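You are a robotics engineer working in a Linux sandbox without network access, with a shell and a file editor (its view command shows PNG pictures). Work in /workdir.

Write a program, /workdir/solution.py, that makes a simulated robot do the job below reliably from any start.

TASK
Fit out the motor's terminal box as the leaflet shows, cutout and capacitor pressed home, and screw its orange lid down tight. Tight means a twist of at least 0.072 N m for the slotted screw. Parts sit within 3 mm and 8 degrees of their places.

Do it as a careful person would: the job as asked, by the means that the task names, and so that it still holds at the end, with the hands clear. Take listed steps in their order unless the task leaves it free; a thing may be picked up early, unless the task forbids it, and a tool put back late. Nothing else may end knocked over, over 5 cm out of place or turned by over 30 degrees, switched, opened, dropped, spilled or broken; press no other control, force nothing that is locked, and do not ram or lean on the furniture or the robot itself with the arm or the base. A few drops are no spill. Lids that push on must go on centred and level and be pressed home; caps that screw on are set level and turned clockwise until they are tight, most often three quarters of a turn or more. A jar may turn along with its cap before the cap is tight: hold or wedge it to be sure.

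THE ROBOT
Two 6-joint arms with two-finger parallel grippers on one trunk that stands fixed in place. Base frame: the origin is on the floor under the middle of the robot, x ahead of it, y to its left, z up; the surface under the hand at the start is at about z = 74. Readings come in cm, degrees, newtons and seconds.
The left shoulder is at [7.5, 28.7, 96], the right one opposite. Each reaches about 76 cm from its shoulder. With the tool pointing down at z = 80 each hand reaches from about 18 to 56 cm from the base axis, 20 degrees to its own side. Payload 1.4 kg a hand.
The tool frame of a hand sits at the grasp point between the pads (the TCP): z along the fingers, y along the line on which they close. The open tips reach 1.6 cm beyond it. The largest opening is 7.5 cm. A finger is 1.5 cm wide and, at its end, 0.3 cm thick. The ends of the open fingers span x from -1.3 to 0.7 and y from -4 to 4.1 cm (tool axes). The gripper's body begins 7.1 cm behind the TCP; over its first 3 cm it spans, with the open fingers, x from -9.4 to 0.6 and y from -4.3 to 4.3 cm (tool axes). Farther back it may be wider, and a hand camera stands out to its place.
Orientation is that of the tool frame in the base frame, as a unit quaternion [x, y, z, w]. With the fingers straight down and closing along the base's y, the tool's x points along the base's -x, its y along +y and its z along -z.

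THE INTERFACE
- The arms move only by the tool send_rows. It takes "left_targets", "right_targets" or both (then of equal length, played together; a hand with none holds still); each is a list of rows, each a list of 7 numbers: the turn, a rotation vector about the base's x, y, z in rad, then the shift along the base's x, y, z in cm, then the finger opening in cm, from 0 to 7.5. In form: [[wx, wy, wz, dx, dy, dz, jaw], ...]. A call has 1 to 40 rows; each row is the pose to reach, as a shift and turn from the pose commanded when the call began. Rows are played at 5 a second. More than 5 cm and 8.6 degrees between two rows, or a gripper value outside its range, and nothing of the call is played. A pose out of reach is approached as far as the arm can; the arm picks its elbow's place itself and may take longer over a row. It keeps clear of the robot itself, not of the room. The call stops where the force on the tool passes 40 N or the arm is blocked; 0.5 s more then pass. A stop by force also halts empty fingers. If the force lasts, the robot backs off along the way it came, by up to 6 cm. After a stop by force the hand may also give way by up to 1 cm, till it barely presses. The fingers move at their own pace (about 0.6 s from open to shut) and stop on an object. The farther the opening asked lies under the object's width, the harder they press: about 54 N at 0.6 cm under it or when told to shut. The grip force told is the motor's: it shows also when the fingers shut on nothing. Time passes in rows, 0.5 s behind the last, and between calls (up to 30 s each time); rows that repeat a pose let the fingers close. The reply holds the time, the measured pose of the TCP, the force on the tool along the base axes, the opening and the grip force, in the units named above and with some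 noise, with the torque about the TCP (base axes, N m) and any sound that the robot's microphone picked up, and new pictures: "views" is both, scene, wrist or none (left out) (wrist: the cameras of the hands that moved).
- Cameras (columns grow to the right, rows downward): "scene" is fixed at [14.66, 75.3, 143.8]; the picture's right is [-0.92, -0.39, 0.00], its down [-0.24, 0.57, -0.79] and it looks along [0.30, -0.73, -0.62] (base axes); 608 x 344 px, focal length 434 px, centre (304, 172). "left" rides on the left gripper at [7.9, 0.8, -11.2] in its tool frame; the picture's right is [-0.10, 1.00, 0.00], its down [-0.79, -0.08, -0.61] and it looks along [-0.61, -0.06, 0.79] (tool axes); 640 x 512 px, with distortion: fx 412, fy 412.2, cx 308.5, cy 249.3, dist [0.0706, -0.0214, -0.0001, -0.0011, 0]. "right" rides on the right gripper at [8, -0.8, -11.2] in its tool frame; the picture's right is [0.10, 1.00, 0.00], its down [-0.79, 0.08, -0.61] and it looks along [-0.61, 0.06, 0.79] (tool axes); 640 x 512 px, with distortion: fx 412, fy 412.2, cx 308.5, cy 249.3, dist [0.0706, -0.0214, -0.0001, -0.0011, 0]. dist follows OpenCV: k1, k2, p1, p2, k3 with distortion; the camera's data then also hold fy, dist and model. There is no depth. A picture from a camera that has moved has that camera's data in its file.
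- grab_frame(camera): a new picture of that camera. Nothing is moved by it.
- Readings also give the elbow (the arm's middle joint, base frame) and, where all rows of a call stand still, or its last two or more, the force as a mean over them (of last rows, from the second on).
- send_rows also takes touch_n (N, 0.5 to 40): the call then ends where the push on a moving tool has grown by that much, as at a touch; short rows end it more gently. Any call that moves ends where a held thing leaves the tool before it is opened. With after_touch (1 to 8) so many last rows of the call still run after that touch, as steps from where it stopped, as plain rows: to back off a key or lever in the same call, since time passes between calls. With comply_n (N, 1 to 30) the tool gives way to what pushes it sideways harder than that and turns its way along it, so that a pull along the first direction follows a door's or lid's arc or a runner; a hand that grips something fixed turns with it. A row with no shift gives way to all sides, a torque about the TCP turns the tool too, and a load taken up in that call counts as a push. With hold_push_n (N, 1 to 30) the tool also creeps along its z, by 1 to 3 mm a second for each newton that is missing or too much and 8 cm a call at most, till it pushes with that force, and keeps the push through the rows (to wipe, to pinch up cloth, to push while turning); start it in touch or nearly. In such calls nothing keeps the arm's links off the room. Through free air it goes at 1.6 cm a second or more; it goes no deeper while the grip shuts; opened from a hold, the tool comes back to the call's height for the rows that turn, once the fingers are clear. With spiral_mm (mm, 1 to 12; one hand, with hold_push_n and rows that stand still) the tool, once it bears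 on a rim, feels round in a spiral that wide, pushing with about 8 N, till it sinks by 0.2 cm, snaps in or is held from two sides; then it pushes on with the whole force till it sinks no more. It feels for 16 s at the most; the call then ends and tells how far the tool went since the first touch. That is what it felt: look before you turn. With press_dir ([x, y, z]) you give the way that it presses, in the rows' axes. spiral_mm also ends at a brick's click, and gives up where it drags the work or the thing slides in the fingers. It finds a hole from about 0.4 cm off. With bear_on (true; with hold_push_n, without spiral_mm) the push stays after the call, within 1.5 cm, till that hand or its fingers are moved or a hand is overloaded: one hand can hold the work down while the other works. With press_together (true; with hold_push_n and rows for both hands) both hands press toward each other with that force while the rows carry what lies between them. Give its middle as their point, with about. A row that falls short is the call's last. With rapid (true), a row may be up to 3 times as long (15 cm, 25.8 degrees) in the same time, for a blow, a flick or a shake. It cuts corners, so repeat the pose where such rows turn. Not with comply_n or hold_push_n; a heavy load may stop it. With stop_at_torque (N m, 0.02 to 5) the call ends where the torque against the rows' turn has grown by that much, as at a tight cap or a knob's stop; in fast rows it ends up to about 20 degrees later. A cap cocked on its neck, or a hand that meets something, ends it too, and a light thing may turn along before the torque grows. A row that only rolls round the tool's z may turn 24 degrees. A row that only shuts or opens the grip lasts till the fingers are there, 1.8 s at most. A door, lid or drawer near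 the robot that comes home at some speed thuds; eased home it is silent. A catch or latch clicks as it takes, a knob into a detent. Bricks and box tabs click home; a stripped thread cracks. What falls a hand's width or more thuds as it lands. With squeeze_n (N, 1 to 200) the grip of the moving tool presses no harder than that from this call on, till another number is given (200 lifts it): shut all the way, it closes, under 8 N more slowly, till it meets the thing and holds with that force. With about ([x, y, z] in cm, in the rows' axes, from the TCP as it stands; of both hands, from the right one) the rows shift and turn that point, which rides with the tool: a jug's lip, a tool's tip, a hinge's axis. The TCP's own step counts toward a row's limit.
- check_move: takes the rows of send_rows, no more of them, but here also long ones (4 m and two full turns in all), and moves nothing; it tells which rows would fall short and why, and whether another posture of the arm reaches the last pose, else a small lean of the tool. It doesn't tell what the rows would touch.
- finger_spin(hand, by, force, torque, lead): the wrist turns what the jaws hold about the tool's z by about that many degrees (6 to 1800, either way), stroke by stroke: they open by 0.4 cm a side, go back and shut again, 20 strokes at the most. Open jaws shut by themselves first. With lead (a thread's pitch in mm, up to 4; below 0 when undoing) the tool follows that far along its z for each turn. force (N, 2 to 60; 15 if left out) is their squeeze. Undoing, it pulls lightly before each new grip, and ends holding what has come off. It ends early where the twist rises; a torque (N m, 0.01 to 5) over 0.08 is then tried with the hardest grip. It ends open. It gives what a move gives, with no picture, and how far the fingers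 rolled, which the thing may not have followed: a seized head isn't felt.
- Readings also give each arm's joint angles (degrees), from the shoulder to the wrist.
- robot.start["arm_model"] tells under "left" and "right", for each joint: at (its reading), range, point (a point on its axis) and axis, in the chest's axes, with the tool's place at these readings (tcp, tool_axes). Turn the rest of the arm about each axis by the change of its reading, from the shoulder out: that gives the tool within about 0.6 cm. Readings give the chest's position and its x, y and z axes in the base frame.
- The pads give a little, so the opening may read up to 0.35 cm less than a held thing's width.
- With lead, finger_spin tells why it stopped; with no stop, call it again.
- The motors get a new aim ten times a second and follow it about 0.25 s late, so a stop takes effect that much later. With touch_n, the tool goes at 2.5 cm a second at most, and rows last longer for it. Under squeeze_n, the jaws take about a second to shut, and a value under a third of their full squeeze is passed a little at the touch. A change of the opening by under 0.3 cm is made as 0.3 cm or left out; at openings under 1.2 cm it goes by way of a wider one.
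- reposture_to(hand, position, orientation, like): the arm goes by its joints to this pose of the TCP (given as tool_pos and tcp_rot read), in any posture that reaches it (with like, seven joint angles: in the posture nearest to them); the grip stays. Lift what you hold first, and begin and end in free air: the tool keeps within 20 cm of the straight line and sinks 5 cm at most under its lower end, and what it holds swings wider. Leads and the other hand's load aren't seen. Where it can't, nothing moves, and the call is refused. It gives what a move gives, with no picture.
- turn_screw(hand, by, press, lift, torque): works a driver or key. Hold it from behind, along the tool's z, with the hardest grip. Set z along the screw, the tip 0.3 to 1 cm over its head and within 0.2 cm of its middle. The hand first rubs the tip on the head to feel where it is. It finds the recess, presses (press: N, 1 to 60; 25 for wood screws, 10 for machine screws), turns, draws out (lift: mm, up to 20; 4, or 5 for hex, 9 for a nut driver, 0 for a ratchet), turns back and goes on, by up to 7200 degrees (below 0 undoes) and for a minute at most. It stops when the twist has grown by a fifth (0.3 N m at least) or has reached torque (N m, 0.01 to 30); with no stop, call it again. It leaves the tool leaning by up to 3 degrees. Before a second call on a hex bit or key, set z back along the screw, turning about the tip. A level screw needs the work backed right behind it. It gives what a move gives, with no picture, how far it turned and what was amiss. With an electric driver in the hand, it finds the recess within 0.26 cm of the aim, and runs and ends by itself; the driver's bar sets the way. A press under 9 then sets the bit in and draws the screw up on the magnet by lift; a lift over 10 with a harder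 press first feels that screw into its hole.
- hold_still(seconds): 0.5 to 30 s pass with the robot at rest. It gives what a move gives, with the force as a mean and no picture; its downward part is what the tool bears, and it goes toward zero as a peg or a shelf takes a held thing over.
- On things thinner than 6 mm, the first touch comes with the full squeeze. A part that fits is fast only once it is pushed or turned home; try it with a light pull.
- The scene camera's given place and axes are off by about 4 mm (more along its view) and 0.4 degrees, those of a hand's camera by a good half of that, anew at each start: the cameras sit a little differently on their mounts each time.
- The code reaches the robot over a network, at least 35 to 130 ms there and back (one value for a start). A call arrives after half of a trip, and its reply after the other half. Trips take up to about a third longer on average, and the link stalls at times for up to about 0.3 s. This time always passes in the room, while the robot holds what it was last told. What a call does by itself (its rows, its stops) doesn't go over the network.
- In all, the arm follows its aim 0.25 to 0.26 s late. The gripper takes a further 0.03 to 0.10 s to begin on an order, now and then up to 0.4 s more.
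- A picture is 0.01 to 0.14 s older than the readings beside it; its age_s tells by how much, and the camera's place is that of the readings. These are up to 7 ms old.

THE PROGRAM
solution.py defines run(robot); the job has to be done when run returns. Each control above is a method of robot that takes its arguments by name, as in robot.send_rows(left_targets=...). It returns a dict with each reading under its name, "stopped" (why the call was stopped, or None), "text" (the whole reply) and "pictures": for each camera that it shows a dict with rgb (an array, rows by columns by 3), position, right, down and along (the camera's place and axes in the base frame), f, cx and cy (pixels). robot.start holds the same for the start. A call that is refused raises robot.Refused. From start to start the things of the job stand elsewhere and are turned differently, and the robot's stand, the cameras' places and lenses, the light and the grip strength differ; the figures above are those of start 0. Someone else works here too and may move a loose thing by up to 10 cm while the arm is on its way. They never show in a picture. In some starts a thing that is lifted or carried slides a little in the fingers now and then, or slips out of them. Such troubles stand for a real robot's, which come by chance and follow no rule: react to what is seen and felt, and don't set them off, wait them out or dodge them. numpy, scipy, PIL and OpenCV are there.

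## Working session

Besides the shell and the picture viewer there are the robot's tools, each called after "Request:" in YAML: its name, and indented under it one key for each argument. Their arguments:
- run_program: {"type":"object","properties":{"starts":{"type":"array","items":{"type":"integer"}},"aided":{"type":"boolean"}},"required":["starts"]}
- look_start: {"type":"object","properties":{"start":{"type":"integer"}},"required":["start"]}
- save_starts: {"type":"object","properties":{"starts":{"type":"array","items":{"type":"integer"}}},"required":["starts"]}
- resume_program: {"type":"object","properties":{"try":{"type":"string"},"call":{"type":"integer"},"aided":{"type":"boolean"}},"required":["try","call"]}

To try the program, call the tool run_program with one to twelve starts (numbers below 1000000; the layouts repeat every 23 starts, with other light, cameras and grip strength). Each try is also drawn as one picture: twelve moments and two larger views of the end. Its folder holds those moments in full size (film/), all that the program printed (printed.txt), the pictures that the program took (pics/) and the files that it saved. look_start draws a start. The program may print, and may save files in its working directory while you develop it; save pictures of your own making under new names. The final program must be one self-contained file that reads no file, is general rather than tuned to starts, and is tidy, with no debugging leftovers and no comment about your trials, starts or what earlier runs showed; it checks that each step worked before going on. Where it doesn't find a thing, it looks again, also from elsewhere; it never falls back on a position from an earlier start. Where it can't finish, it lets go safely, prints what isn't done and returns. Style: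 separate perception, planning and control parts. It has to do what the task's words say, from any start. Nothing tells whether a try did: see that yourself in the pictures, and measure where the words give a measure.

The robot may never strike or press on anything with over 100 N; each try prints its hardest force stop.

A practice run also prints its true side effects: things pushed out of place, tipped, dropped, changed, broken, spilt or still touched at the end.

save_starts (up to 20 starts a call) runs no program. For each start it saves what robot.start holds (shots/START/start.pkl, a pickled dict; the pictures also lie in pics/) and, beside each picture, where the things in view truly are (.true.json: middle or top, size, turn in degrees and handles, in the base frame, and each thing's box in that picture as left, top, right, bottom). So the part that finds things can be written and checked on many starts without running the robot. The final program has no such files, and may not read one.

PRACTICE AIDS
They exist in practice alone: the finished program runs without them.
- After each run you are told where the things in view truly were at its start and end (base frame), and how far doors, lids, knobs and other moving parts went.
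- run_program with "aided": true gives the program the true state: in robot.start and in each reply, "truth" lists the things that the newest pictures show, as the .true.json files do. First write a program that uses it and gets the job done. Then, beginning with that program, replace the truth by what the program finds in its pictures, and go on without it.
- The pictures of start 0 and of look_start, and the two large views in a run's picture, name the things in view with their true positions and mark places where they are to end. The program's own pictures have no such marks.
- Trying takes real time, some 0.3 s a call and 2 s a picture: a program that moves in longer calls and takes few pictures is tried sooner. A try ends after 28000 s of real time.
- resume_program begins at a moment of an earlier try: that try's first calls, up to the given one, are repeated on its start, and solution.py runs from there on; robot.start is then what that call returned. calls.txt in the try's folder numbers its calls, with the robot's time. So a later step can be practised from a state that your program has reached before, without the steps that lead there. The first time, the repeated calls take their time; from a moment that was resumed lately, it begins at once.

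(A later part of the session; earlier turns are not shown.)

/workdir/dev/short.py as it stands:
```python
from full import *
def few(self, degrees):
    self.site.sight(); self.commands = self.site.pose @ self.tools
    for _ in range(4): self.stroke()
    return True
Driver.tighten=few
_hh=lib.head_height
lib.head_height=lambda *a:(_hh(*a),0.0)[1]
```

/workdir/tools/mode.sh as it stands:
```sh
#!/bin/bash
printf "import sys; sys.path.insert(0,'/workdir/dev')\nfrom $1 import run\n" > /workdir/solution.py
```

```bash
tail -n 27 /tmp/bash_jobs.1000/3b339a736561/stdout | cut -c1-230
```

```text
            c.placed.append(pl)
            if part is CAPACITOR and plan_press([c.space(h) for h in c.usable], c.box @ shift(*part.seats[0][:3,3]+.7*Z),0,7.5,(0,180)) is None: out.append('NOCENTRE')
    st=[plan_strokes([c.space(h) for h in c.usable],(c.box@h)[:3,3]) for h in H]
    print(s,f'{time.time()-t0:.0f}s',' | '.join(out),'strokes',[p and f'{p[0][0]}{5*len(p[1])-5}/{lean(p[1][0])}' for p in st],flush=True)
0 60s cut:l*5 c21 | scr:l-41 c10 | scr:l36 c13 | scr:r*-1 c15 | scr:l*-1 c15 strokes ['r140/-45', 'l175/-40', 'r45/-50', 'l45/-19']
1 29s scr:r-41 c10 | scr:r-41 c10 | scr:r-16 c13 | scr:r-41 c14 strokes ['r175/-45', 'l155/-45', 'r50/-45', 'l40/-45']
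2 33s blo:l*12 c3 ASKEW tilt-11 yaw2 o2.8 z0.97 | scr:l*-1 c14 | scr:l*14 c14 | scr:l*26 c4 ASKEW tilt-1 yaw-16 o2.1 z1.25 | scr:l*-20 c17 strokes ['l140/-40', 'l145/-45', 'l130/0', 'l130/0']
3 30s cap:l*-45 c8 ASKEW tilt-2 yaw-24 o4.7 z0.85 | scr:l-21 c10 | scr:l36 c12 | scr:l*-1 c13 | scr:l*1 c15 strokes ['l135/-45', 'l165/-45', 'l75/-19', 'l75/-14']
4 23s cut:l*-27 c2 ASKEW tilt-11 yaw6 o2.8 z0.75 | scr:l-41 c10 | scr:r-41 c10 | scr:r-26 c10 | scr:r*1 c15 strokes ['r165/-40', 'l165/-45', 'r50/-50', 'l40/-45']
5 31s scr:r*1 c13 | scr:r36 c12 | scr:r*29 c16 | scr:r*-14 c15 strokes ['r180/-45', 'r95/-45', 'r105/-4', 'r70/-19']
6 30s scr:l*9 c14 | scr:r*-14 c15 | scr:r*31 c13 ASKEW tilt20 yaw33 o3.5 z1.49 | scr:r*1 c15 strokes ['r170/-45', 'l155/-45', 'r45/-45', 'l40/-45']
7 27s scr:r*14 c14 | scr:l*-1 c14 | scr:l*-1 c13 | scr:l*1 c15 strokes ['l135/-45', 'l165/-45', 'l80/-14', 'l90/-14']
8 27s gro:NONE[60.  2.] | lid:r*27 c5 ASKEW tilt11 yaw-9 o7.5 z1.00 | scr:l-26 c10 | scr:r-16 c11 | scr:l36 c12 | scr:r*-4 c15 strokes ['r150/-45', 'l175/-40', 'r45/-50', 'l40/-45']
9 25s scr:r-41 c10 | scr:l-41 c10 | scr:r-41 c10 | scr:r*-30 c23 strokes ['r175/-45', 'l150/-45', 'r50/-45', 'l40/-45']
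10 25s scr:r-31 c10 | scr:l-41 c10 | scr:r*10 c16 | scr:r*-1 c15 strokes ['r160/-45', 'l165/-45', 'r50/-50', 'l40/-45']
11 29s gro:r*36 c3 ASKEW tilt-11 yaw1 o3.3 z1.05 | scr:r-16 c11 | scr:r*-6 c15 | scr:NONE[ 54. -32.] | scr:NONE[ 18. -36.] strokes ['r175/-45', 'r100/-45', 'r115/0', 'r115/-10']
12 35s blo:l*-20 c8 ASKEW tilt1 yaw-31 o4.2 z1.05 | scr:l*24 c15 | scr:r-41 c10 | scr:l*1 c13 | scr:r*-30 c21 strokes ['r160/-45', 'l160/-45', 'r55/-54', 'l40/-45']
13 40s blo:l*-20 c5 ASKEW tilt4 yaw27 o5.0 z1.06 | scr:l-41 c10 | scr:r-21 c11 | scr:r*-30 c19 | scr:r*1 c15 strokes ['r160/-45', 'l170/-40', 'r55/-54', 'l40/-45']
14 73s scr:r*14 c14 | scr:r*10 c15 | scr:r-26 c10 | scr:r-41 c10 strokes ['r180/-45', 'r105/-45', 'r115/0', 'r125/-4']
15 51s scr:r-21 c11 | scr:l*29 c16 | scr:r-36 c10 | scr:l*1 c15 strokes ['r160/-40', 'l165/-40', 'r40/-45', 'l40/-45']
16 37s scr:r*1 c13 | scr:r*26 c3 ASKEW tilt1 yaw17 o2.1 z1.25 | scr:r-41 c10 | scr:r*1 c14 strokes ['r175/-40', 'r105/-45', 'r120/0', 'r135/0']
17 37s lid:r*20 c6 ASKEW tilt-14 yaw11 o7.5 z1.00 | scr:l*9 c14 | scr:r-41 c10 | scr:r36 c12 | scr:r*1 c15 strokes ['r165/-40', 'l160/-45', 'r45/-45', 'l40/-45']
18 28s blo:l*-3 c4 ASKEW tilt3 yaw30 o5.0 z1.05 | scr:l-26 c10 | scr:l-16 c11 | scr:l*9 c14 | scr:r*14 c16 strokes ['l145/-45', 'l160/-45', 'l125/-4', 'l125/-4']
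19 16s lid:r*17 c8 ASKEW tilt-14 yaw8 o6.9 z1.26 | scr:r-41 c10 | scr:r31 c13 | scr:r36 c12 | scr:r*-34 c21 strokes ['r130/-45', 'l155/-45', 'r45/-59', 'l45/-54']
20 34s gro:r*30 c4 ASKEW tilt5 yaw16 o3.3 z1.05 | scr:l-41 c10 | scr:l*1 c13 | scr:l36 c12 | scr:r*-1 c15 strokes ['r155/-45', 'l170/-40', 'r50/-50', 'l40/-45']
21 32s gro:r*-51 c8 ASKEW tilt36 yaw6 o3.2 z1.42 | scr:l*-1 c13 | scr:l*-16 c3 ASKEW tilt-8 yaw10 o2.1 z1.26 | scr:r36 c12 | scr:r*5 c20 strokes ['r155/-45', 'l175/-40', 'r50/-50', 'l40/-45']
22 32s scr:r*25 c5 ASKEW tilt-1 yaw-31 o3.0 z1.19 | scr:r*14 c14 | scr:r*1 c13 | scr:r-41 c10 strokes ['r185/-40', 'r115/-45', 'r120/0', 'r125/-4']
```

```bash
cd /workdir && tools/mode.sh short; cat solution.py
```

```text
import sys; sys.path.insert(0,'/workdir/dev')
from short import run
```

Request:
run_program:
  starts: [30,37,40,48,45,46,47,49,50,51,53,55]
  aided: true

```text
start 30: the program ran to its end; ended at 1461 s after 736 calls; force stops 0; side effects: none; picture: runs/065_start30/film.png
truly, at the start (base frame, cm): terminal block middle [30.6, 14.9, 74.7], turned 70.0 degrees; cable grommet middle [50.1, 32.8, 74.9], turned 165.0 degrees; hooded box lid middle [62.8, -10.1, 75.7], turned 179.0 degrees; thermal cutout middle [31.6, 22.6, 74.9], turned 141.0 degrees; run capacitor middle [37.4, 18.3, 75.5], turned 121.0 degrees; slotted screw middle [38.4, 11.5, 74.4], turned 169.0 degrees; slotted screw middle [49.9, -14.9, 74.4], turned 124.0 degrees; slotted screw middle [30.3, 2.0, 74.4], turned 146.0 degrees; slotted screw middle [33.5, 7.5, 74.3], turned 54.0 degrees; open pump motor middle [50.5, 19.1, 81.3], turned -90.0 degrees; blue wound pole middle [40.1, -25.0, 76.8], turned 0.0 degrees; blue wound pole middle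 [47.1, -25.0, 76.8], turned 0.0 degrees; yellow wound pole middle [40.1, -32.0, 76.8], turned 0.0 degrees; cross screwdriver middle [57.7, -25.5, 84.8], turned -107.0 degrees; yellow wound pole middle [47.1, -32.0, 76.8], turned 0.0 degrees; flat screwdriver middle [60.0, 43.2, 85.3], turned -86.0 degrees
truly, at the end (base frame, cm): cable grommet middle [50.6, 13.8, 87.6], turned 90.0 degrees; hooded box lid middle [50.5, 20.0, 89.9], turned 90.0 degrees; slotted screw middle [54.8, 14.5, 88.9], turned -109.0 degrees; red wound pole middle [40.1, -39.0, 76.8], turned 0.0 degrees; yellow wound pole middle [40.1, -32.0, 76.8], turned 0.0 degrees; red wound pole middle [47.1, -39.0, 76.8], turned 0.0 degrees; blue wound pole middle [40.1, -25.0, 76.8], turned 0.0 degrees; slot wedge middle [39.4, -70.0, 77.1], turned 0.0 degrees; flat screwdriver middle [60.0, 43.2, 85.3], turned -86.0 degrees; yellow wound pole middle [47.1, -32.0, 76.8], turned 0.0 degrees
0:129 1:175 2:242 3:348 4:430 5:559 6:714 7:808 8:947 9:1060 10:1169 11:1254 12:1366 13:1448 cpu 158
1 ['212:the grommet is no longer where it was']

start 37: the program ran to its end; ended at 1333 s after 671 calls; force stops 0; side effects: none; picture: runs/065_start37/film.png
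truly, at the start (base frame, cm): terminal block middle [39.1, -17.1, 74.7], turned -164.0 degrees; cable grommet middle [49.1, -1.3, 74.9], turned 93.0 degrees; hooded box lid middle [32.3, -64.1, 75.7], turned 88.0 degrees; thermal cutout middle [32.2, -11.6, 74.9], turned -178.0 degrees; run capacitor middle [58.9, -9.7, 75.5], turned -83.0 degrees; slotted screw middle [44.0, -11.1, 74.4], turned 70.0 degrees; slotted screw middle [47.1, -42.2, 74.4], turned 73.0 degrees; slotted screw middle [33.1, -24.1, 74.4], turned -21.0 degrees; slotted screw middle [30.4, -21.4, 74.3], turned 102.0 degrees; cross screwdriver middle [15.7, -65.9, 84.8], turned -152.0 degrees; open pump motor middle [42.1, -29.3, 81.3], turned -135.0 degrees; blue wound pole middle [8.6, -58.1, 76.8], turned -45.0 degrees; leaflet middle [65.8, -49.8, 87.3], turned -117.0 degrees; insulating disc middle [8.8, -72.5, 74.9], turned -135.0 degrees
truly, at the end (base frame, cm): hooded box lid middle [42.8, -28.3, 89.9], turned -138.0 degrees; slotted screw middle [35.8, -28.8, 88.8], turned -108.0 degrees; slotted screw middle [44.0, -21.4, 88.9], turned 82.0 degrees; cross screwdriver middle [15.7, -65.9, 84.8], turned -152.0 degrees; blue wound pole middle [8.6, -58.1, 76.8], turned -45.0 degrees; blue wound pole middle [3.6, -53.1, 76.8], turned -45.0 degrees; yellow wound pole middle [3.6, -63.0, 76.8], turned -45.0 degrees; yellow wound pole middle [-1.3, -58.1, 76.8], turned -45.0 degrees; open pump motor middle [42.1, -28.9, 81.3], turned -138.0 degrees; red wound pole middle [-1.3, -68.0, 76.8], turned -45.0 degrees; insulating disc middle [8.8, -72.5, 74.9], turned -135.0 degrees; red wound pole middle [-6.3, -63.0, 76.8], turned -45.0 degrees
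0:133 1:212 2:255 3:375 4:419 5:485 6:550 7:663 8:853 9:920 10:1029 11:1117 12:1224 13:1327 cpu 149
2 ['395:stopped in row 16 (right hand): the held thi', '623:the box does not look as expected']

start 40: the program ran to its end; ended at 1643 s after 839 calls; force stops 0; side effects: none; picture: runs/065_start40/film.png
truly, at the start (base frame, cm): terminal block middle [31.7, 24.0, 74.7], turned -136.0 degrees; cable grommet middle [50.4, 28.9, 74.9], turned 2.0 degrees; hooded box lid middle [66.9, -28.8, 75.7], turned 102.0 degrees; thermal cutout middle [59.2, 31.0, 74.9], turned -147.0 degrees; run capacitor middle [43.8, 25.1, 75.5], turned -155.0 degrees; slotted screw middle [30.3, -16.9, 74.4], turned -95.0 degrees; slotted screw middle [41.0, 11.1, 74.4], turned 87.0 degrees; slotted screw middle [37.0, -22.4, 74.3], turned 58.0 degrees; slotted screw middle [40.0, -33.2, 74.4], turned 178.0 degrees; open pump motor middle [50.5, -0.9, 81.3], turned -90.0 degrees; flat screwdriver middle [60.0, 23.2, 85.3], turned -86.0 degrees; blue wound pole middle [40.1, -45.0, 76.8], turned 0.0 degrees
truly, at the end (base frame, cm): cable grommet middle [50.5, -6.3, 87.6], turned 90.0 degrees; hooded box lid middle [50.5, 0.0, 89.9], turned 90.0 degrees; slotted screw middle [46.2, -5.5, 88.8], turned -95.0 degrees; slotted screw middle [54.8, -5.5, 88.9], turned 117.0 degrees; slotted screw middle [46.2, 5.5, 88.8], turned -67.0 degrees; blue wound pole middle [40.1, -45.0, 76.8], turned 0.0 degrees; yellow wound pole middle [40.1, -52.0, 76.8], turned 0.0 degrees; red wound pole middle [40.1, -59.0, 76.8], turned 0.0 degrees; blue wound pole middle [47.1, -45.0, 76.8], turned 0.0 degrees; yellow wound pole middle [47.1, -52.0, 76.8], turned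 0.0 degrees; red wound pole middle [47.1, -59.0, 76.8], turned 0.0 degrees; cross screwdriver middle [57.7, -45.5, 84.8], turned -107.0 degrees
0:137 1:194 2:259 3:374 4:474 5:569 6:636 7:712 8:811 FAIL set screw 4: stopped in row 11 (left hand): the held thing left the tool; the commanded pose is now the measured one 10:1442 FAIL tighten the screw in hole 4: there is no screw in this hole 12:1559 13:1632 cpu 181
10 ['277:the lid is not in the fingers as it should b', '485:the fingers did not close on the screw as th', '531:the fingers did not close on the screw as th', '577:the fingers did not close on the screw as th', '595:the fingers did not close on the screw as th', '639:stopped in row 8 (left hand): the held thing', '679:the fingers did not close on the screw as th', '691:the fingers did not close on the screw as th']

start 48: the program ran to its end; ended at 675 s after 376 calls; force stops 0; side effects: none; picture: runs/065_start48/film.png
truly, at the start (base frame, cm): terminal block middle [21.0, 62.3, 74.7], turned 24.0 degrees; cable grommet middle [11.7, 60.5, 74.9], turned 143.0 degrees; hooded box lid middle [52.4, 33.7, 75.7], turned 117.0 degrees; thermal cutout middle [-6.1, 60.1, 74.9], turned 122.0 degrees; run capacitor middle [5.4, 62.4, 75.5], turned -120.0 degrees; slotted screw middle [27.1, 24.7, 74.4], turned -153.0 degrees; open pump motor middle [29.3, 49.2, 81.3], turned -45.0 degrees; flat screwdriver middle [18.9, 72.9, 85.3], turned -41.0 degrees; red wound pole middle [63.0, 0.8, 76.8], turned 45.0 degrees; yellow wound pole middle [58.1, 5.8, 76.8], turned 45.0 degrees; leaflet middle [51.3, 69.9, 87.3], turned -34.0 degrees; blue wound pole middle [53.1, 10.7, 76.8], turned 45.0 degrees
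truly, at the end (base frame, cm): terminal block middle [25.0, 49.2, 87.1], turned -45.0 degrees; cable grommet middle [33.1, 45.4, 87.6], turned 135.0 degrees; hooded box lid middle [60.2, 44.5, 75.7], turned 34.0 degrees; thermal cutout middle [28.4, 45.8, 87.5], turned -45.0 degrees; run capacitor middle [29.2, 50.4, 88.2], turned -45.0 degrees; open pump motor middle [29.3, 49.2, 81.3], turned -45.0 degrees; flat screwdriver middle [18.9, 72.9, 85.3], turned -41.0 degrees; leaflet middle [51.3, 69.9, 87.3], turned -34.0 degrees
0:127 1:222 2:267 3:348 4:395 FAIL put the lid on: the lid is no longer where it was cpu 55
9 ['163:stopped in row 1 (left hand): the held thing', '242:the lid is no longer where it was', '289:the lid does not go onto the box', '294:stopped in row 19 (left hand): the held thin', '346:the lid is no longer where it was', '354:the lid is no longer where it was', '361:the lid is no longer where it was', '367:the lid is no longer where it was']

start 45: the program ran to its end; ended at 1231 s after 654 calls; force stops 0; side effects: none; picture: runs/065_start45/film.png
truly, at the start (base frame, cm): terminal block middle [43.9, -11.1, 74.7], turned -20.0 degrees; cable grommet middle [53.3, -11.6, 74.9], turned 101.0 degrees; hooded box lid middle [28.4, -50.5, 75.7], turned 144.0 degrees; thermal cutout middle [36.7, -26.1, 74.9], turned -82.0 degrees; run capacitor middle [59.0, -4.7, 75.5], turned -169.0 degrees; slotted screw middle [38.2, -58.8, 74.4], turned 141.0 degrees; slotted screw middle [24.7, -27.0, 74.3], turned 79.0 degrees; slotted screw middle [28.6, -38.2, 74.3], turned -151.0 degrees; open pump motor middle [42.1, -36.3, 81.3], turned -135.0 degrees; flat screwdriver middle [65.9, -26.0, 85.3], turned -131.0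 degrees
truly, at the end (base frame, cm): terminal block middle [42.2, -32.0, 87.1], turned -135.0 degrees; cable grommet middle [38.4, -40.1, 87.6], turned 45.0 degrees; hooded box lid middle [42.8, -35.7, 89.9], turned -135.0 degrees; thermal cutout middle [38.8, -35.5, 87.5], turned 44.0 degrees; slotted screw middle [49.7, -34.9, 88.9], turned -1.0 degrees; slotted screw middle [41.9, -42.7, 88.9], turned 153.0 degrees; slotted screw middle [35.9, -36.6, 88.8], turned -122.0 degrees; cross screwdriver middle [15.7, -73.0, 84.8], turned -152.0 degrees; blue wound pole middle [8.6, -65.1, 76.8], turned -45.0 degrees; open pump motor middle [42.2, -36.4, 81.3], turned -135.0 degrees
0:117 1:175 2:259 3:335 4:380 5:465 6:539 7:638 8:725 9:823 10:940 11:1035 12:1126 13:1225 cpu 122
2 ['255:the lid is no longer where it was', '263:the lid is no longer where it was']

start 46: the program ran to its end; ended at 1499 s after 718 calls; force stops 0; side effects: none; picture: runs/065_start46/film.png
truly, at the start (base frame, cm): terminal block middle [41.1, 12.1, 74.7], turned 88.0 degrees; cable grommet middle [29.9, 19.4, 74.9], turned -162.0 degrees; hooded box lid middle [60.3, -17.1, 75.7], turned 174.0 degrees; thermal cutout middle [40.2, 34.3, 74.8], turned -170.0 degrees; run capacitor middle [31.5, 6.4, 75.5], turned 4.0 degrees; slotted screw middle [30.8, 28.5, 74.4], turned 167.0 degrees; slotted screw middle [38.1, -1.2, 74.4], turned -68.0 degrees; slotted screw middle [32.9, -10.0, 74.3], turned 148.0 degrees; slotted screw middle [37.0, -14.5, 74.3], turned 166.0 degrees; open pump motor middle [50.5, 9.1, 81.3], turned -90.0 degrees; blue wound pole middle [40.1, -35.0, 76.8], turned 0.0 degrees; blue wound pole middle [47.1, -35.0, 76.8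], turned 0.0 degrees; yellow wound pole middle [40.1, -42.0, 76.8], turned 0.0 degrees; flat screwdriver middle [60.0, 33.2, 85.3], turned -86.0 degrees
truly, at the end (base frame, cm): hooded box lid middle [50.5, 10.0, 89.9], turned -91.0 degrees; slotted screw middle [46.2, 4.5, 88.9], turned 40.0 degrees; slotted screw middle [46.3, 15.5, 88.8], turned 92.0 degrees; red wound pole middle [40.1, -49.0, 76.8], turned 0.0 degrees; yellow wound pole middle [40.1, -42.0, 76.8], turned 0.0 degrees; blue wound pole middle [40.1, -35.0, 76.8], turned 0.0 degrees; red wound pole middle [47.1, -49.0, 76.8], turned 0.0 degrees; yellow wound pole middle [47.1, -42.0, 76.8], turned 0.0 degrees; blue wound pole middle [47.1, -35.0, 76.8], turned 0.0 degrees; cross screwdriver middle [57.7, -35.5, 84.8], turned -107.0 degrees
0:124 1:235 2:386 3:453 4:500 5:622 6:716 7:781 8:918 FAIL set screw 4: the screw lies where it cannot be gripped 10:1291 FAIL tighten the screw in hole 4: there is no screw in this hole 12:1411 13:1490 cpu 190
7 ['355:stopped in row 17 (left hand): the held thin', '514:the fingers did not close on the screw as th', '535:the fingers did not close on the screw as th', '560:the fingers did not close on the screw as th', '579:the fingers did not close on the screw as th', '594:the screw lies where it cannot be gripped', '637:there is no screw in this hole']

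start 47: the program ran to its end; ended at 1357 s after 707 calls; force stops 0; side effects: none; picture: runs/065_start47/film.png
truly, at the start (base frame, cm): terminal block middle [44.2, 11.0, 74.7], turned 164.0 degrees; cable grommet middle [33.9, 17.0, 74.9], turned -128.0 degrees; hooded box lid middle [55.5, -29.0, 75.7], turned -15.0 degrees; thermal cutout middle [41.8, 15.8, 74.9], turned 120.0 degrees; run capacitor middle [54.6, 12.2, 75.5], turned 17.0 degrees; slotted screw middle [40.0, -4.2, 74.3], turned 103.0 degrees; slotted screw middle [34.6, 3.1, 74.3], turned 158.0 degrees; slotted screw middle [30.1, -29.0, 74.4], turned 37.0 degrees; slotted screw middle [30.6, -12.5, 74.3], turned -106.0 degrees; open pump motor middle [50.5, -5.9, 81.3], turned -90.0 degrees; blue wound pole middle [40.1, -50.0, 76.8], turned 0.0 degrees; flat screwdriver middle [60.0, 18.2, 85.3], turned -86.0 degrees
truly, at the end (base frame, cm): hooded box lid middle [50.4, -4.8, 89.9], turned 88.0 degrees; slotted screw middle [54.6, -10.4, 88.9], turned 121.0 degrees; slotted screw middle [46.2, 0.7, 88.8], turned -98.0 degrees; slotted screw middle [46.0, -10.3, 88.8], turned -76.0 degrees; blue wound pole middle [40.1, -50.0, 76.8], turned 0.0 degrees; yellow wound pole middle [40.1, -57.0, 76.8], turned 0.0 degrees; red wound pole middle [40.1, -64.0, 76.8], turned 0.0 degrees; blue wound pole middle [47.1, -50.0, 76.8], turned 0.0 degrees; yellow wound pole middle [47.1, -57.0, 76.8], turned 0.0 degrees; cross screwdriver middle [57.7, -50.5, 84.8], turned -107.0 degrees; red wound pole middle [47.1, -64.0, 76.8], turned 0.0 degrees
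0:138 1:252 2:329 3:475 4:604 5:735 6:793 7:859 8:923 9:987 10:1104 11:1172 12:1284 13:1349 cpu 121
0 []

start 49: the program ran to its end; ended at 1303 s after 652 calls; force stops 0; side effects: none; picture: runs/065_start49/film.png
truly, at the start (base frame, cm): terminal block middle [40.5, 16.2, 74.7], turned -112.0 degrees; cable grommet middle [49.7, 41.5, 74.9], turned -68.0 degrees; hooded box lid middle [52.1, -11.5, 75.7], turned 173.0 degrees; thermal cutout middle [30.6, 29.9, 74.9], turned -138.0 degrees; run capacitor middle [65.7, 15.1, 75.5], turned -35.0 degrees; slotted screw middle [35.8, 28.9, 74.3], turned 150.0 degrees; slotted screw middle [29.6, 8.4, 74.3], turned -176.0 degrees; slotted screw middle [39.5, 30.7, 74.4], turned -102.0 degrees; slotted screw middle [39.5, 22.0, 74.3], turned 130.0 degrees; open pump motor middle [50.5, 19.1, 81.3], turned -90.0 degrees; blue wound pole middle [40.1, -25.0, 76.8], turned 0.0 degrees; blue wound pole middle [47.1, -25.0, 76.8], turned 0.0 degrees; flat screwdriver middle [60.0, 43.2, 85.3], turned -86.0 degrees; yellow wound pole middle [40.1, -32.0, 76.8], turned 0.0 degrees; yellow wound pole middle [47.1, -32.0, 76.8], turned 0.0 degrees; red wound pole middle [40.1, -39.0, 76.8], turned 0.0 degrees
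truly, at the end (base frame, cm): cable grommet middle [50.5, 13.8, 87.6], turned -90.0 degrees; hooded box lid middle [50.6, 20.0, 89.9], turned 90.0 degrees; slotted screw middle [54.8, 14.5, 88.9], turned -21.0 degrees; red wound pole middle [47.1, -39.0, 76.8], turned 0.0 degrees; slot wedge middle [39.4, -70.0, 77.1], turned 0.0 degrees; slot wedge middle [44.4, -70.0, 77.1], turned 0.0 degrees; flat screwdriver middle [60.0, 43.2, 85.3], turned -86.0 degrees
0:142 1:234 2:292 3:436 4:486 5:604 6:663 7:727 8:793 9:905 10:1011 11:1091 12:1200 13:1290 cpu 111
0 []

start 50: the program ran to its end; ended at 1803 s after 861 calls; force stops 0; side effects: none; picture: runs/065_start50/film.png
truly, at the start (base frame, cm): terminal block middle [35.9, 6.1, 74.7], turned 180.0 degrees; cable grommet middle [33.9, -13.7, 74.9], turned -34.0 degrees; hooded box lid middle [53.6, -30.8, 75.7], turned -82.0 degrees; thermal cutout middle [61.4, 31.4, 74.9], turned 158.0 degrees; run capacitor middle [31.1, 30.4, 75.5], turned -16.0 degrees; slotted screw middle [33.1, -4.5, 74.3], turned -113.0 degrees; slotted screw middle [38.9, -8.4, 74.3], turned -95.0 degrees; slotted screw middle [33.6, -25.1, 74.4], turned 21.0 degrees; slotted screw middle [39.9, -4.0, 74.4], turned 22.0 degrees; open pump motor middle [50.5, -0.9, 81.3], turned -90.0 degrees; flat screwdriver middle [60.0, 23.2, 85.3], turned -86.0 degrees
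truly, at the end (base frame, cm): cable grommet middle [50.5, -6.2, 87.6], turned -90.0 degrees; hooded box lid middle [50.5, 0.0, 89.9], turned 90.0 degrees; slotted screw middle [46.2, -5.5, 88.8], turned -107.0 degrees; slotted screw middle [46.3, 5.5, 88.8], turned -98.0 degrees; slotted screw middle [54.8, -5.5, 88.9], turned 117.0 degrees; blue wound pole middle [40.1, -45.0, 76.8], turned 0.0 degrees; yellow wound pole middle [40.1, -52.0, 76.8], turned 0.0 degrees; red wound pole middle [40.1, -59.0, 76.8], turned 0.0 degrees; blue wound pole middle [47.1, -45.0, 76.8], turned 0.0 degrees; yellow wound pole middle [47.1, -52.0, 76.8], turned 0.0 degrees; red wound pole middle [47.1, -59.0, 76.8], turned 0.0 degrees; cross screwdriver middle [57.7, -45.5, 84.8], turned -107.0 degrees
0:132 1:205 2:554 3:649 4:713 5:771 6:856 7:929 8:1013 FAIL set screw 4: no screw was found 10:1586 FAIL tighten the screw in hole 4: there is no screw in this hole 12:1714 13:1791 cpu 163
4 ['180:the thermal cutout does not go in', '595:stopped in row 4 (left hand): the held thing', '735:no screw was found', '780:there is no screw in this hole']

start 51: the program ran to its end; ended at 1376 s after 733 calls; force stops 0; side effects: none; picture: runs/065_start51/film.png
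truly, at the start (base frame, cm): terminal block middle [35.5, -17.3, 74.7], turned -159.0 degrees; cable grommet middle [49.0, -6.3, 74.9], turned -123.0 degrees; hooded box lid middle [45.7, -57.1, 75.7], turned 133.0 degrees; thermal cutout middle [56.8, -13.1, 74.9], turned -96.0 degrees; run capacitor middle [65.8, -21.7, 75.5], turned -45.0 degrees; slotted screw middle [26.5, -22.7, 74.3], turned -160.0 degrees; slotted screw middle [52.9, -7.5, 74.4], turned -166.0 degrees; slotted screw middle [39.8, -22.7, 74.4], turned 125.0 degrees; slotted screw middle [39.1, -12.9, 74.4], turned -115.0 degrees; open pump motor middle [49.2, -29.3, 81.3], turned -135.0 degrees; cross screwdriver middle [22.7, -65.9, 84.8], turned -152.0 degrees; blue wound pole middle [15.7, -58.1, 76.8], turned -45.0 degrees
truly, at the end (base frame, cm): terminal block middle [49.4, -25.0, 87.1], turned 45.0 degrees; cable grommet middle [45.4, -33.0, 87.6], turned -135.0 degrees; hooded box lid middle [49.9, -28.7, 89.9], turned -135.0 degrees; slotted screw middle [50.7, -21.7, 88.9], turned 156.0 degrees; slotted screw middle [56.8, -27.8, 88.9], turned -5.0 degrees; slotted screw middle [42.9, -29.5, 88.8], turned 68.0 degrees; cross screwdriver middle [22.7, -65.9, 84.8], turned -152.0 degrees; insulating disc middle [15.9, -72.5, 74.9], turned -135.0 degrees
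0:154 1:226 2:282 3:395 4:441 5:505 6:648 7:812 8:923 9:1016 10:1132 11:1205 12:1283 13:1370 cpu 151
1 ['411:the screw has slid too far in the fingers']

start 53: the program ran to its end; ended at 1504 s after 739 calls; force stops 0; side effects: none; picture: runs/065_start53/film.png
truly, at the start (base frame, cm): terminal block middle [30.6, 14.9, 74.7], turned 70.0 degrees; cable grommet middle [50.1, 32.8, 74.9], turned 165.0 degrees; hooded box lid middle [62.8, -10.1, 75.7], turned 179.0 degrees; thermal cutout middle [31.6, 22.6, 74.9], turned 141.0 degrees; run capacitor middle [37.4, 18.3, 75.5], turned 121.0 degrees; slotted screw middle [38.4, 11.5, 74.4], turned 169.0 degrees; slotted screw middle [49.9, -14.8, 74.4], turned 124.0 degrees; slotted screw middle [30.3, 2.0, 74.4], turned 146.0 degrees; slotted screw middle [33.5, 7.5, 74.3], turned 55.0 degrees; yellow wound pole middle [40.1, -32.0, 76.8], turned 0.0 degrees; blue wound pole middle [40.1, -25.0, 76.8], turned 0.0 degrees; yellow wound pole middle [47.1, -32.0, 76.8], turned 0.0 degrees; red wound pole middle [40.1, -39.0, 76.8], turned 0.0 degrees; blue wound pole middle [47.1, -25.0, 76.8], turned 0.0 degrees; red wound pole middle [47.1, -39.0, 76.8], turned 0.0 degrees; cross screwdriver middle [57.7, -25.5, 84.8], turned -107.0 degrees
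truly, at the end (base frame, cm): cable grommet middle [50.5, 13.8, 87.6], turned 90.0 degrees; hooded box lid middle [50.5, 20.0, 89.9], turned 90.0 degrees; slotted screw middle [54.8, 25.5, 88.9], turned 123.0 degrees; slotted screw middle [54.8, 14.5, 88.9], turned -79.0 degrees; red wound pole middle [40.1, -39.0, 76.8], turned 0.0 degrees; yellow wound pole middle [40.1, -32.0, 76.8], turned 0.0 degrees; red wound pole middle [47.1, -39.0, 76.8], turned 0.0 degrees; blue wound pole middle [40.1, -25.0, 76.8], turned 0.0 degrees; slot wedge middle [39.5, -70.0, 77.1], turned 0.0 degrees; flat screwdriver middle [60.0, 43.2, 85.3], turned -86.0 degrees; yellow wound pole middle [47.1, -32.0, 76.8], turned 0.0 degrees
0:140 1:195 2:348 3:447 4:522 5:652 6:753 7:809 8:937 9:1095 10:1206 11:1291 12:1406 13:1494 cpu 189
2 ['103:the thermal cutout is no longer where it was', '551:the fingers did not close on the screw as th']

start 55: the program ran to its end; ended at 1533 s after 780 calls; force stops 0; side effects: none; picture: runs/065_start55/film.png
truly, at the start (base frame, cm): terminal block middle [29.8, -8.3, 74.7], turned 159.0 degrees; cable grommet middle [34.7, -10.7, 74.9], turned -33.0 degrees; hooded box lid middle [55.9, -32.5, 75.7], turned -32.0 degrees; thermal cutout middle [40.1, 3.3, 74.9], turned 180.0 degrees; run capacitor middle [34.5, 20.0, 75.5], turned 48.0 degrees; slotted screw middle [35.6, -4.7, 74.3], turned 110.0 degrees; slotted screw middle [40.5, 8.2, 74.4], turned -101.0 degrees; slotted screw middle [63.8, -13.8, 74.4], turned 144.0 degrees; slotted screw middle [35.3, -28.5, 74.3], turned 126.0 degrees; open pump motor middle [50.5, -5.9, 81.3], turned -90.0 degrees; flat screwdriver middle [60.0, 18.2, 85.3],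 turned -86.0 degrees; blue wound pole middle [40.1, -50.0, 76.8], turned 0.0 degrees
truly, at the end (base frame, cm): cable grommet middle [50.5, -11.3, 87.6], turned -90.0 degrees; hooded box lid middle [50.5, -5.0, 89.9], turned -90.0 degrees; slotted screw middle [54.9, -10.5, 88.9], turned 105.0 degrees; slotted screw middle [46.3, 0.5, 88.8], turned -36.0 degrees; slotted screw middle [46.3, -10.5, 88.8], turned -77.0 degrees; blue wound pole middle [40.1, -50.0, 76.8], turned 0.0 degrees; yellow wound pole middle [40.1, -57.0, 76.8], turned 0.0 degrees; red wound pole middle [40.1, -64.0, 76.8], turned 0.0 degrees; blue wound pole middle [47.1, -50.0, 76.8], turned 0.0 degrees; yellow wound pole middle [47.1, -57.0, 76.8], turned 0.0 degrees; cross screwdriver middle [57.7, -50.5, 84.8], turned -107.0 degrees; red wound pole middle [47.1, -64.0, 76.8], turned 0.0 degrees
0:122 1:185 2:308 3:396 4:435 5:680 6:742 7:797 8:875 9:1146 10:1266 11:1336 12:1448 13:1522 cpu 140
4 ['282:stopped in row 8 (right hand): the held thin', '328:the lid does not go onto the box', '538:the fingers did not close on the screw as th', '583:the fingers did not close on the screw as th']
```

```bash
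cd /workdir; for s in 40 46; do echo "== $s"; cut -c1-170 runs/065_start$s/log.txt | grep -v " aim \|bear\| hold \|lid off\|Trying\|grip change\| again " | sed -n '/set screw 4/,/tighten the screw in hole 1/p' | head -48; done
```

```text
== 40
[448 t=811] ===== set screw 4
[451 t=817] PLAN screw [ 40.42 -33.3 ] rest 0 score 0.71 right stop [32.26  5.82] lean 4 cost 14.9  true ([40.0, -33.2, 74.4], 79, 178.0)
  tips [0.19 0.28 1.07]
  tips [0.04 0.12 1.05]
picked screw right w0.88 lean 4/4 cost 14.9 [ 0.06 -0.    1.29] [0.02 0.03 1.07] 0.77
[469 t=849] put down [32.31  5.91]
[471 t=852] PLAN screw [32.17  5.75] rest 0 score 1.00 left final lean 39 cost 10.8  true ([32.2, 5.0, 74.3], 80, -68.0)
  tips [-0.23 -0.07  1.11]
  tips [ 0.07 -0.01  1.36]
[485 t=885] TROUBLE the fingers did not close on the screw as they should
[491 t=895] LOST screw [32.22  5.37] ([30.3, 3.4, 74.3], 80, 159.0)
[493 t=898] stock [('screw', [30.0, 4.0])]
[495 t=901] PLAN screw [29.89  3.6 ] rest 0 score 0.76 right stop [32.26  5.82] lean 4 cost 14.9  true ([30.3, 3.4, 74.3], 80, 159.0)
  tips [0.1  0.07 1.06]
  tips [-0.04 -0.1   1.06]
picked screw right w0.88 lean 4/4 cost 14.9 [ 0.06 -0.    1.29] [ 0.   -0.01  1.01] 0.77
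[515 t=944] put down [32.18  5.92]
[517 t=947] PLAN screw [32.05  5.95] rest 0 score 1.00 left final lean 39 cost 10.8  true ([32.0, 5.2, 74.3], 80, 115.0)
  tips [-0.15 -0.02  1.17]
  tips [ 0.03 -0.02  1.32]
[531 t=981] TROUBLE the fingers did not close on the screw as they should
[537 t=990] LOST screw [32.05  5.54] ([31.4, 2.0, 74.3], 80, -94.0)
[539 t=992] stock [('screw', [32.0, 2.0])]
[541 t=995] PLAN screw [31.66  1.63] rest 0 score 0.80 right stop [32.26  5.82] lean 0 cost 15.0  true ([31.4, 2.0, 74.3], 80, -94.0)
  tips [0.49 0.18 1.01]
  tips [0.1  0.04 1.02]
picked screw right w0.88 lean 0/0 cost 15.0 [ 0.06 -0.    1.28] [ 0.14 -0.06  1.07] 0.77
[561 t=1040] put down [32.28  5.84]
[563 t=1042] PLAN screw [32.11  5.75] rest 0 score 1.00 left final lean 39 cost 10.8  true ([32.1, 4.9, 74.3], 80, -25.0)
  tips [-0.13 -0.01  1.19]
  tips [ 0.07 -0.07  1.35]
[577 t=1072] TROUBLE the fingers did not close on the screw as they should
[583 t=1081] LOST screw [32.15  5.25] ([31.6, 3.4, 74.3], 80, -16.0)
[585 t=1084] stock [('screw', [32.0, 4.0])]
[587 t=1087] PLAN screw [31.53  3.69] rest 0 score 0.74 left final lean 39 cost 10.8  true ([31.6, 3.4, 74.3], 80, -16.0)
  tips [0.02 0.03 1.32]
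[595 t=1100] TROUBLE the fingers did not close on the screw as they should
[601 t=1108] LOST screw [31.61  3.74] ([29.2, 0.8, 74.3], 80, 78.0)
[603 t=1111] stock [('screw', [29.0, 1.0])]
[605 t=1113] PLAN screw [28.5   0.86] rest 0 score 0.71 left stop [32.26  5.82] lean 0 cost 14.9  true ([29.2, 0.8, 74.3], 80, 78.0)
  tips [-0.07  0.22  1.01]
  tips [-0.32  0.11  1.02]
picked screw left w0.88 lean 0/0 cost 14.9 [-0.26 -0.    1.28] [-0.3   0.01  0.97] 0.77
[624 t=1150] put down [32.31  5.74]
[626 t=1152] PLAN screw [32.35  5.94] rest 0 score 1.00 left final lean 39 cost 10.8  true ([32.8, 6.7, 74.3], 80, -176.0)
  tips [0.18 0.23 1.45]
  tips [0.   0.11 1.31]
picked screw left w0.88 lean 39/-40 cost 10.8 [ 0.01 -0.    1.38] [0.03 0.04 1.3 ] 0.7
== 46
[493 t=918] ===== set screw 4
[495 t=924] stock [('screw', [44.0, 17.0])]
[500 t=940] PLAN screw [43.83 17.63] rest 0 score 0.70 left stop [30.46 12.07] lean 35 cost 6.4 ASKEW tilt -8 yaw 6 o 3.0 true ([43.4, 17.2, 74.3], 80, -110.0)
  tips [-0.22 -0.49  1.48]
  tips [-0.02 -0.53  1.64]
[514 t=974] TROUBLE the fingers did not close on the screw as they should
[522 t=994] PLAN screw [43.6  17.22] rest 0 score 0.70 left stop [30.46  0.07] lean 19 cost 6.7 ASKEW tilt -17 yaw -15 o 3.0 true ([43.2, 16.8, 74.3], 80, -102.0)
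  tips [-0.12 -0.45  1.73]
[535 t=1030] TROUBLE the fingers did not close on the screw as they should
[543 t=1051] PLAN screw [43.6  15.78] rest 0 score 0.70 left stop [30.46  0.07] lean 23 cost 6.6 ASKEW tilt 23 yaw -16 o 3.0 true ([43.2, 15.5, 74.3], 80, -70.0)
  tips [0.32 0.25 1.91]
  tips [-0.08  0.47  1.96]
  tips [0.   0.38 1.92]
[560 t=1093] TROUBLE the fingers did not close on the screw as they should
[568 t=1115] PLAN screw [44.18 16.  ] rest 0 score 0.70 right stop [30.46  0.07] lean 38 cost 11.0 ASKEW tilt -16 yaw 45 o 3.0 true ([43.9, 15.4, 74.3], 80, -58.0)
  tips [-0.3  -0.31  1.77]
  tips [ 0.15 -0.43  2.12]
[579 t=1135] TROUBLE the fingers did not close on the screw as they should
[583 t=1140] PLAN none screw [44.55 16.41]
[585 t=1146] PLAN none screw [44.55 16.41]
[587 t=1153] PLAN none screw [44.55 16.41]
[592 t=1173] PLAN none screw [44.55 16.41]
[594 t=1182] TROUBLE the screw lies where it cannot be gripped
CHECKPOINT s9 call 598 t=1189.6
[598 t=1190] ===== tighten the screw in hole 1
```

```bash
cd /workdir && echo "== 50"; cut -c1-200 runs/065_start50/log.txt | grep -v "bear\| hold \|lid off\|Trying\|grip change\| again " | sed -n '/set screw 4/,/tighten the screw in hole 1/p' | head -42; echo == 48;  cut -c1-200 runs/065_start48/log.txt | grep -v "bear\| hold \|Trying\|grip change" | sed -n '/put the lid/,$p' | head -60
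```

```text
== 50
[536 t=1013] ===== set screw 4
[538 t=1018] PLAN screw [ 32.74 -25.45] rest 0 score 0.72 right stop [32.57  5.96] lean 0 cost 14.9  true ([33.6, -25.1, 74.4], 79, 21.0)
  tips [-0.01  0.03  1.01]
  tips [-0.27  0.04  1.02]
picked screw right w0.88 lean 0/0 cost 14.9 [-0.26 -0.    1.28] [-0.28 -0.03  0.97] 0.78
[556 t=1056] put down [32.53  6.06]
[558 t=1060] PLAN screw [32.32  6.26] rest 0 score 1.00 left final lean 39 cost 10.9  true ([32.9, 6.2, 74.3], 80, 111.0)
  tips [0.11 0.19 1.41]
  tips [-0.04  0.06  1.27]
picked screw left w0.88 lean 39/-40 cost 10.9 [ 0.01 -0.    1.38] [-0.04  0.03  1.22] 0.72
  575 aim [-0.01 -0.03  0.3 ] off [-0.03 -0.21  3.42] site 0.92 part 0.93 [-0.1   1.17] (4.3, -5.5, 0.4, 0, 22.0)
  577 aim [-0.01 -0.03  0.3 ] off [-0.   -0.08  2.4 ] site 0.93 part 0.97 [-0.06  1.21] (4.3, -5.5, 0.4, 0, 22.0)
  579 aim [-0.01 -0.03  0.3 ] off [0.33 0.3  2.28] site 0.90 part 0.92 [-0.05  1.21] (4.3, -5.5, 0.4, 0, 22.0)
  581 aim [-0.01 -0.03  0.3 ] off [0.76 0.11 1.41] site 0.90 part 0.97 [-0.08  1.19] (4.3, -5.5, 0.4, 0, 22.0)
  583 aim [ 0.01 -0.06 -0.04] off [-0.1  -0.25  1.75] site 0.95 part 0.95 [-0.13  1.16] (4.3, -5.5, 0.4, 0, 22.0)
  585 aim [ 0.01 -0.06 -0.04] off [ 0.48 -0.3   1.71] site 0.97 part 0.93 [-0.06  1.2 ] (4.3, -5.5, 0.4, 0, 22.0)
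  587 aim [ 0.01 -0.04 -0.02] off [0.1  0.01 1.75] site 0.94 part 0.90 [-0.1   1.18] (4.3, -5.5, 0.4, 0, 22.0)
  589 aim [-0.12  0.39  0.23] off [-0.13  0.56  1.27] site 0.97 part 1.00 [-0.17  1.13] (4.3, 5.6, 0.8, 1, -141.0)
  591 aim [-0.12  0.39  0.23] off [-0.22  0.45  1.23] site 0.90 part 0.97 [-0.19  1.12] (4.2, 5.5, 0.8, 2, -141.0)
  593 aim [-0.11  0.37  0.21] off [-0.21  0.42  1.2 ] site 0.94 part 0.93 [-0.21  1.11] (4.2, 5.5, 0.8, 2, -141.0)
  [594 t=1139.1] stopped in row 4 (left hand): the held thing left the tool; the commanded pose is now the measured one
[595 t=1140] TROUBLE stopped in row 4 (left hand): the held thing left the tool; the commanded pose is now the measured one
[599 t=1146] stock []
[602 t=1156] stock []
[604 t=1160] stock []
[649 t=1266] stock []
[687 t=1349] stock []
[725 t=1425] stock [('screw', [49.0, -7.0])]
[735 t=1456] LOST screw [48.57 -7.45] ([46.2, -5.5, 89.0], 0, -177.0)
[735 t=1456] TROUBLE no screw was found
CHECKPOINT s9 call 739 t=1465.3
[739 t=1465] ===== tighten the screw in hole 1
== 48
[238 t=395] ===== put the lid on
[240 t=400] PLAN lid [52.21 33.8 ] rest 0 score 0.66 left final lean 5 cost 4.1  true ([52.4, 33.7, 75.7], 0, 117.0)
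 again None
[242 t=403] TROUBLE the lid is no longer where it was
[248 t=410] LOST lid [52.21 33.8 ] ([61.8, 33.0, 75.7], 0, 117.0)
[250 t=414] stock [('lid', [62.0, 33.0])]
[252 t=416] PLAN lid [61.64 33.03] rest 0 score 0.77 left final lean 20 cost 4.8  true ([61.8, 33.0, 75.7], 0, 117.0)
 again [ 0.04  0.07  0.05 -0.24]
picked lid left w5.72 lean 20/20 cost 4.8 [-0.95 -0.    2.29] [-1.23  0.04  2.61] 5.67
  lid off [-5.49  0.39  2.78]
  268 aim 0 off [-5.49  0.39  2.78] site 1.00 part 1.00 [-1.6  2.8] (-5.5, 0.2, 4.1, 9, -180.0)
  lid off [5.54 0.02 2.92]
  271 aim 0 off [5.54 0.02 2.92] site 0.99 part 0.96 [-1.59  2.78] (5.5, 0.1, 4.3, 1, 179.0)
  lid off [ 0.03 -0.13  0.15]
  lid off [ 0.04 -0.08  0.14]
  lid off [0.02 0.11 0.17]
  lid off [ 0.04 -0.13  0.12]
  lid off [ 0.02 -0.21  0.32]
  lid off [0.07 0.15 0.36]
  lid off [0.02 0.08 0.35]
  lid off [-0.02 -0.21  0.33]
  lid off [-0.3  -0.09  0.48]
  lid off [0.05 0.1  0.36]
  lid off [-0.06  0.13  0.38]
  lid off [ 0.03 -0.18  0.34]
  lid off [0.05 0.01 0.37]
  lid off [0.38 0.01 0.52]
[289 t=501] TROUBLE the lid does not go onto the box
  [293 t=513.2] heard: thud | stopped in row 19 (left hand): the held thing left the tool; the commanded pose is now the measured one
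[294 t=514] TROUBLE stopped in row 19 (left hand): the held thing left the tool; the commanded pose is now the measured one
[298 t=518] stock []
[300 t=522] stock []
[302 t=526] stock []
[339 t=594] stock [('lid', [61.0, 45.0])]
[343 t=607] PLAN lid [60.92 45.19] rest 0 score 0.70 left final lean -20 cost 6.4  true ([60.2, 44.5, 75.7], 180, 34.0)
 again None
[346 t=615] TROUBLE the lid is no longer where it was
[351 t=624] PLAN lid [59.34 44.46] rest 0 score 0.70 left final lean -15 cost 5.7  true ([60.2, 44.5, 75.7], 180, 34.0)
 again None
[354 t=630] TROUBLE the lid is no longer where it was
[358 t=638] PLAN lid [60.06 43.82] rest 0 score 0.70 left final lean -20 cost 5.8  true ([60.2, 44.5, 75.7], 180, 34.0)
 again None
[361 t=644] TROUBLE the lid is no longer where it was
[365 t=651] PLAN lid [59.45 45.4 ] rest 0 score 0.70 left final lean -20 cost 5.8  true ([60.2, 44.5, 75.7], 180, 34.0)
 again None
[367 t=656] TROUBLE the lid is no longer where it was
[371 t=663] PLAN lid [59.39 45.22] rest 0 score 0.70 left final lean -15 cost 5.8  true ([60.2, 44.5, 75.7], 180, 34.0)
 again None
[373 t=668] TROUBLE the lid is no longer where it was
```

```bash
cd /workdir && sed -n '/^def refit_resting/,/^def bare_metal/p' src/37_bench.py; grep -h "picked screw" runs/06[345]_*/log.txt | awk '{l=$6; sub("/.*","",l); print int((l+105)/10)*10-100, $NF}' | sort -n | awk '{a[$1]=a[$1]" "$2} END{for(k in a) print k, a[k]}' | sort -n | cut -c1-420; cut -c1-200 runs/065_start37/log.txt | grep -v "bear\|Trying\|grip change" | sed -n '/tighten the screw in hole 2/,/tighten the screw in hole 3/p'
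```

```text
def refit_resting(view, part, pose, prior, reach):
    """The best of several fits of a part near a pose on the bench, by its edges or by its colour; None if none
    matches. Bare metal may show only one of the two."""
    vote = np.where(view.blind, 0, 2 * part_region(view, part) - 1).astype(np.float32)
    shifted = best_shift(view, part.shape, pose, reach)
    shifted[:3, 3] = view.on_level(view.project(shifted[None, :3, 3]), pose[2, 3])[0]
    covering = rough_matches(view, part, [pose], reach, view.blind)[1][0]
    fits = [fit_shape(view, part.shape, start, prior, (5, 3, 2, 2), anchor=pose) for start in (pose, shifted, covering)]
    if part is SCREW:
        fits.append(fit_shape(view, part.shape, covering, prior, (4, 3, 2), part_region(view, part), anchor=pose))
    scores = [fit.share + (part is SCREW) * (cover_score(view, part.shape, fit.pose, vote, 0)[0] - 0.1) for fit in fits]
    return fits[int(np.argmax(scores))].pose if max(scores) > 0.55 else None


def find_again(view, thing):
    """The exact pose of a thing in a close picture that should show it; None if it is not there."""
    prior = turned_belief(thing.pose[:3, :3], (0.5, 0.5, 8), (0.6, 0.6, 0.4))
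    seen = refit_resting(view, thing.part, thing.pose, prior, 1.4)
    if seen is None or angle_between(seen, thing.pose) > 15:
        return None
    return frame(Thing(thing.part, thing.rest, seen).pose[:3, :3], seen[:3, 3])


def find_at_fingertips(view, thing):
    """The pose of a thing on the bench in a picture taken with the fingertips resting on that. Where it doesn't
    stand out, it is taken to be on the line of sight to where it was last seen."""
    level = apply(view.tool, finger_shape(view.opening).points)[:, 2].min()
    height = thing.part.rests[thing.rest][2, 3] + level - TABLE_Z
    start = frame(thing.pose[:3, :3], view.on_level(view.project(thing.pose[None, :3, 3]), height)[0])
    seen = refit_resting(view, thing.part, start, turned_belief(start[:3, :3], (0.3, 0.3, 4), (0.4, 0.4, 0.005)), 0.7)
    return start if seen is None else seen


@functools.lru_cache(maxsize=2)
def bare_metal(view):
-40  0.7 0.7 0.72 0.73 0.74 0.74 0.74 0.74 0.74 0.74 0.75 0.75 0.75 0.75 0.75 0.76 0.76 0.76 0.76 0.76 0.76 0.76 0.76 0.76 0.76 0.76 0.76 0.77 0.77 0.77 0.77 0.77
-30  0.72 0.74 0.74 0.75 0.75 0.75 0.75 0.75 0.75 0.76 0.76 0.76 0.76 0.76 0.76 0.76 0.76 0.76 0.76 0.76 0.76 0.76 0.76 0.76 0.77 0.77 0.77 0.77 0.77 0.77 0.77 0.77 0.77 0.77 0.77 0.78 0.78 1.71
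-20  0.74 0.75 0.76 0.76 0.76 0.76 0.76 0.76 0.76 0.76 0.76 0.76 0.76 0.76 0.76 0.77 0.77 0.77 0.77 0.78 0.78 0.78 0.78 0.78 0.78 0.78 0.78 0.78 0.78
-10  0.73 0.76 0.77 0.77 0.77 0.78 0.78
0  0.75 0.76 0.76 0.76 0.76 0.76 0.76 0.76 0.76 0.77 0.77 0.77 0.77 0.77 0.77 0.77 0.77 0.78 0.78 0.78 0.78 0.78 0.78 0.78 0.78 0.78 1.7 1.7 1.72 1.73 1.73 1.74
10  0.76 0.76 0.76 0.76 0.77 0.77 0.78 1.72 1.73
20  0.75 0.75 0.75 0.76 0.76 0.76 0.76 0.77 0.77 0.78 0.78 1.73
30  0.75 0.76 0.77 0.77
40  0.69 0.69 0.7 0.7 0.7 0.72 0.72 0.73 0.74 0.74 0.74 0.75 0.75 0.76 0.76 0.76 0.76 0.77 0.78 0.78 0.78 0.78 0.78
[587 t=1117] ===== tighten the screw in hole 2
[587 t=1117] STROKES ('right', 110, -45)
 593 hold [-0.05  0.09  0.21] 0.77 0.61 -> (105.0, False) [(0.3, -69), (0.4, -102), (0.4, 11)]
 601 hold [0.08 0.16 0.18] 0.77 0.58 -> (105.0, False) [(0.3, -69), (0.4, 164), (0.4, 11)]
 608 hold [0.08 0.19 0.16] 0.77 0.58 -> (105.0, False) [(0.3, -69), (0.4, 164), (0.4, 11)]
 615 hold [-0.08  0.09  0.18] 0.77 0.58 -> (105.0, False) [(0.3, -69), (0.4, 164), (0.4, 11)]
[623 t=1207] TROUBLE the box does not look as expected
[628 t=1224] head None [(-4.3, -5.5, 0.2, 0, 30.0), (-4.3, 5.5, 0.3, 0, -140.0)]
CHECKPOINT s12 call 628 t=1223.6
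[628 t=1224] ===== tighten the screw in hole 3
```

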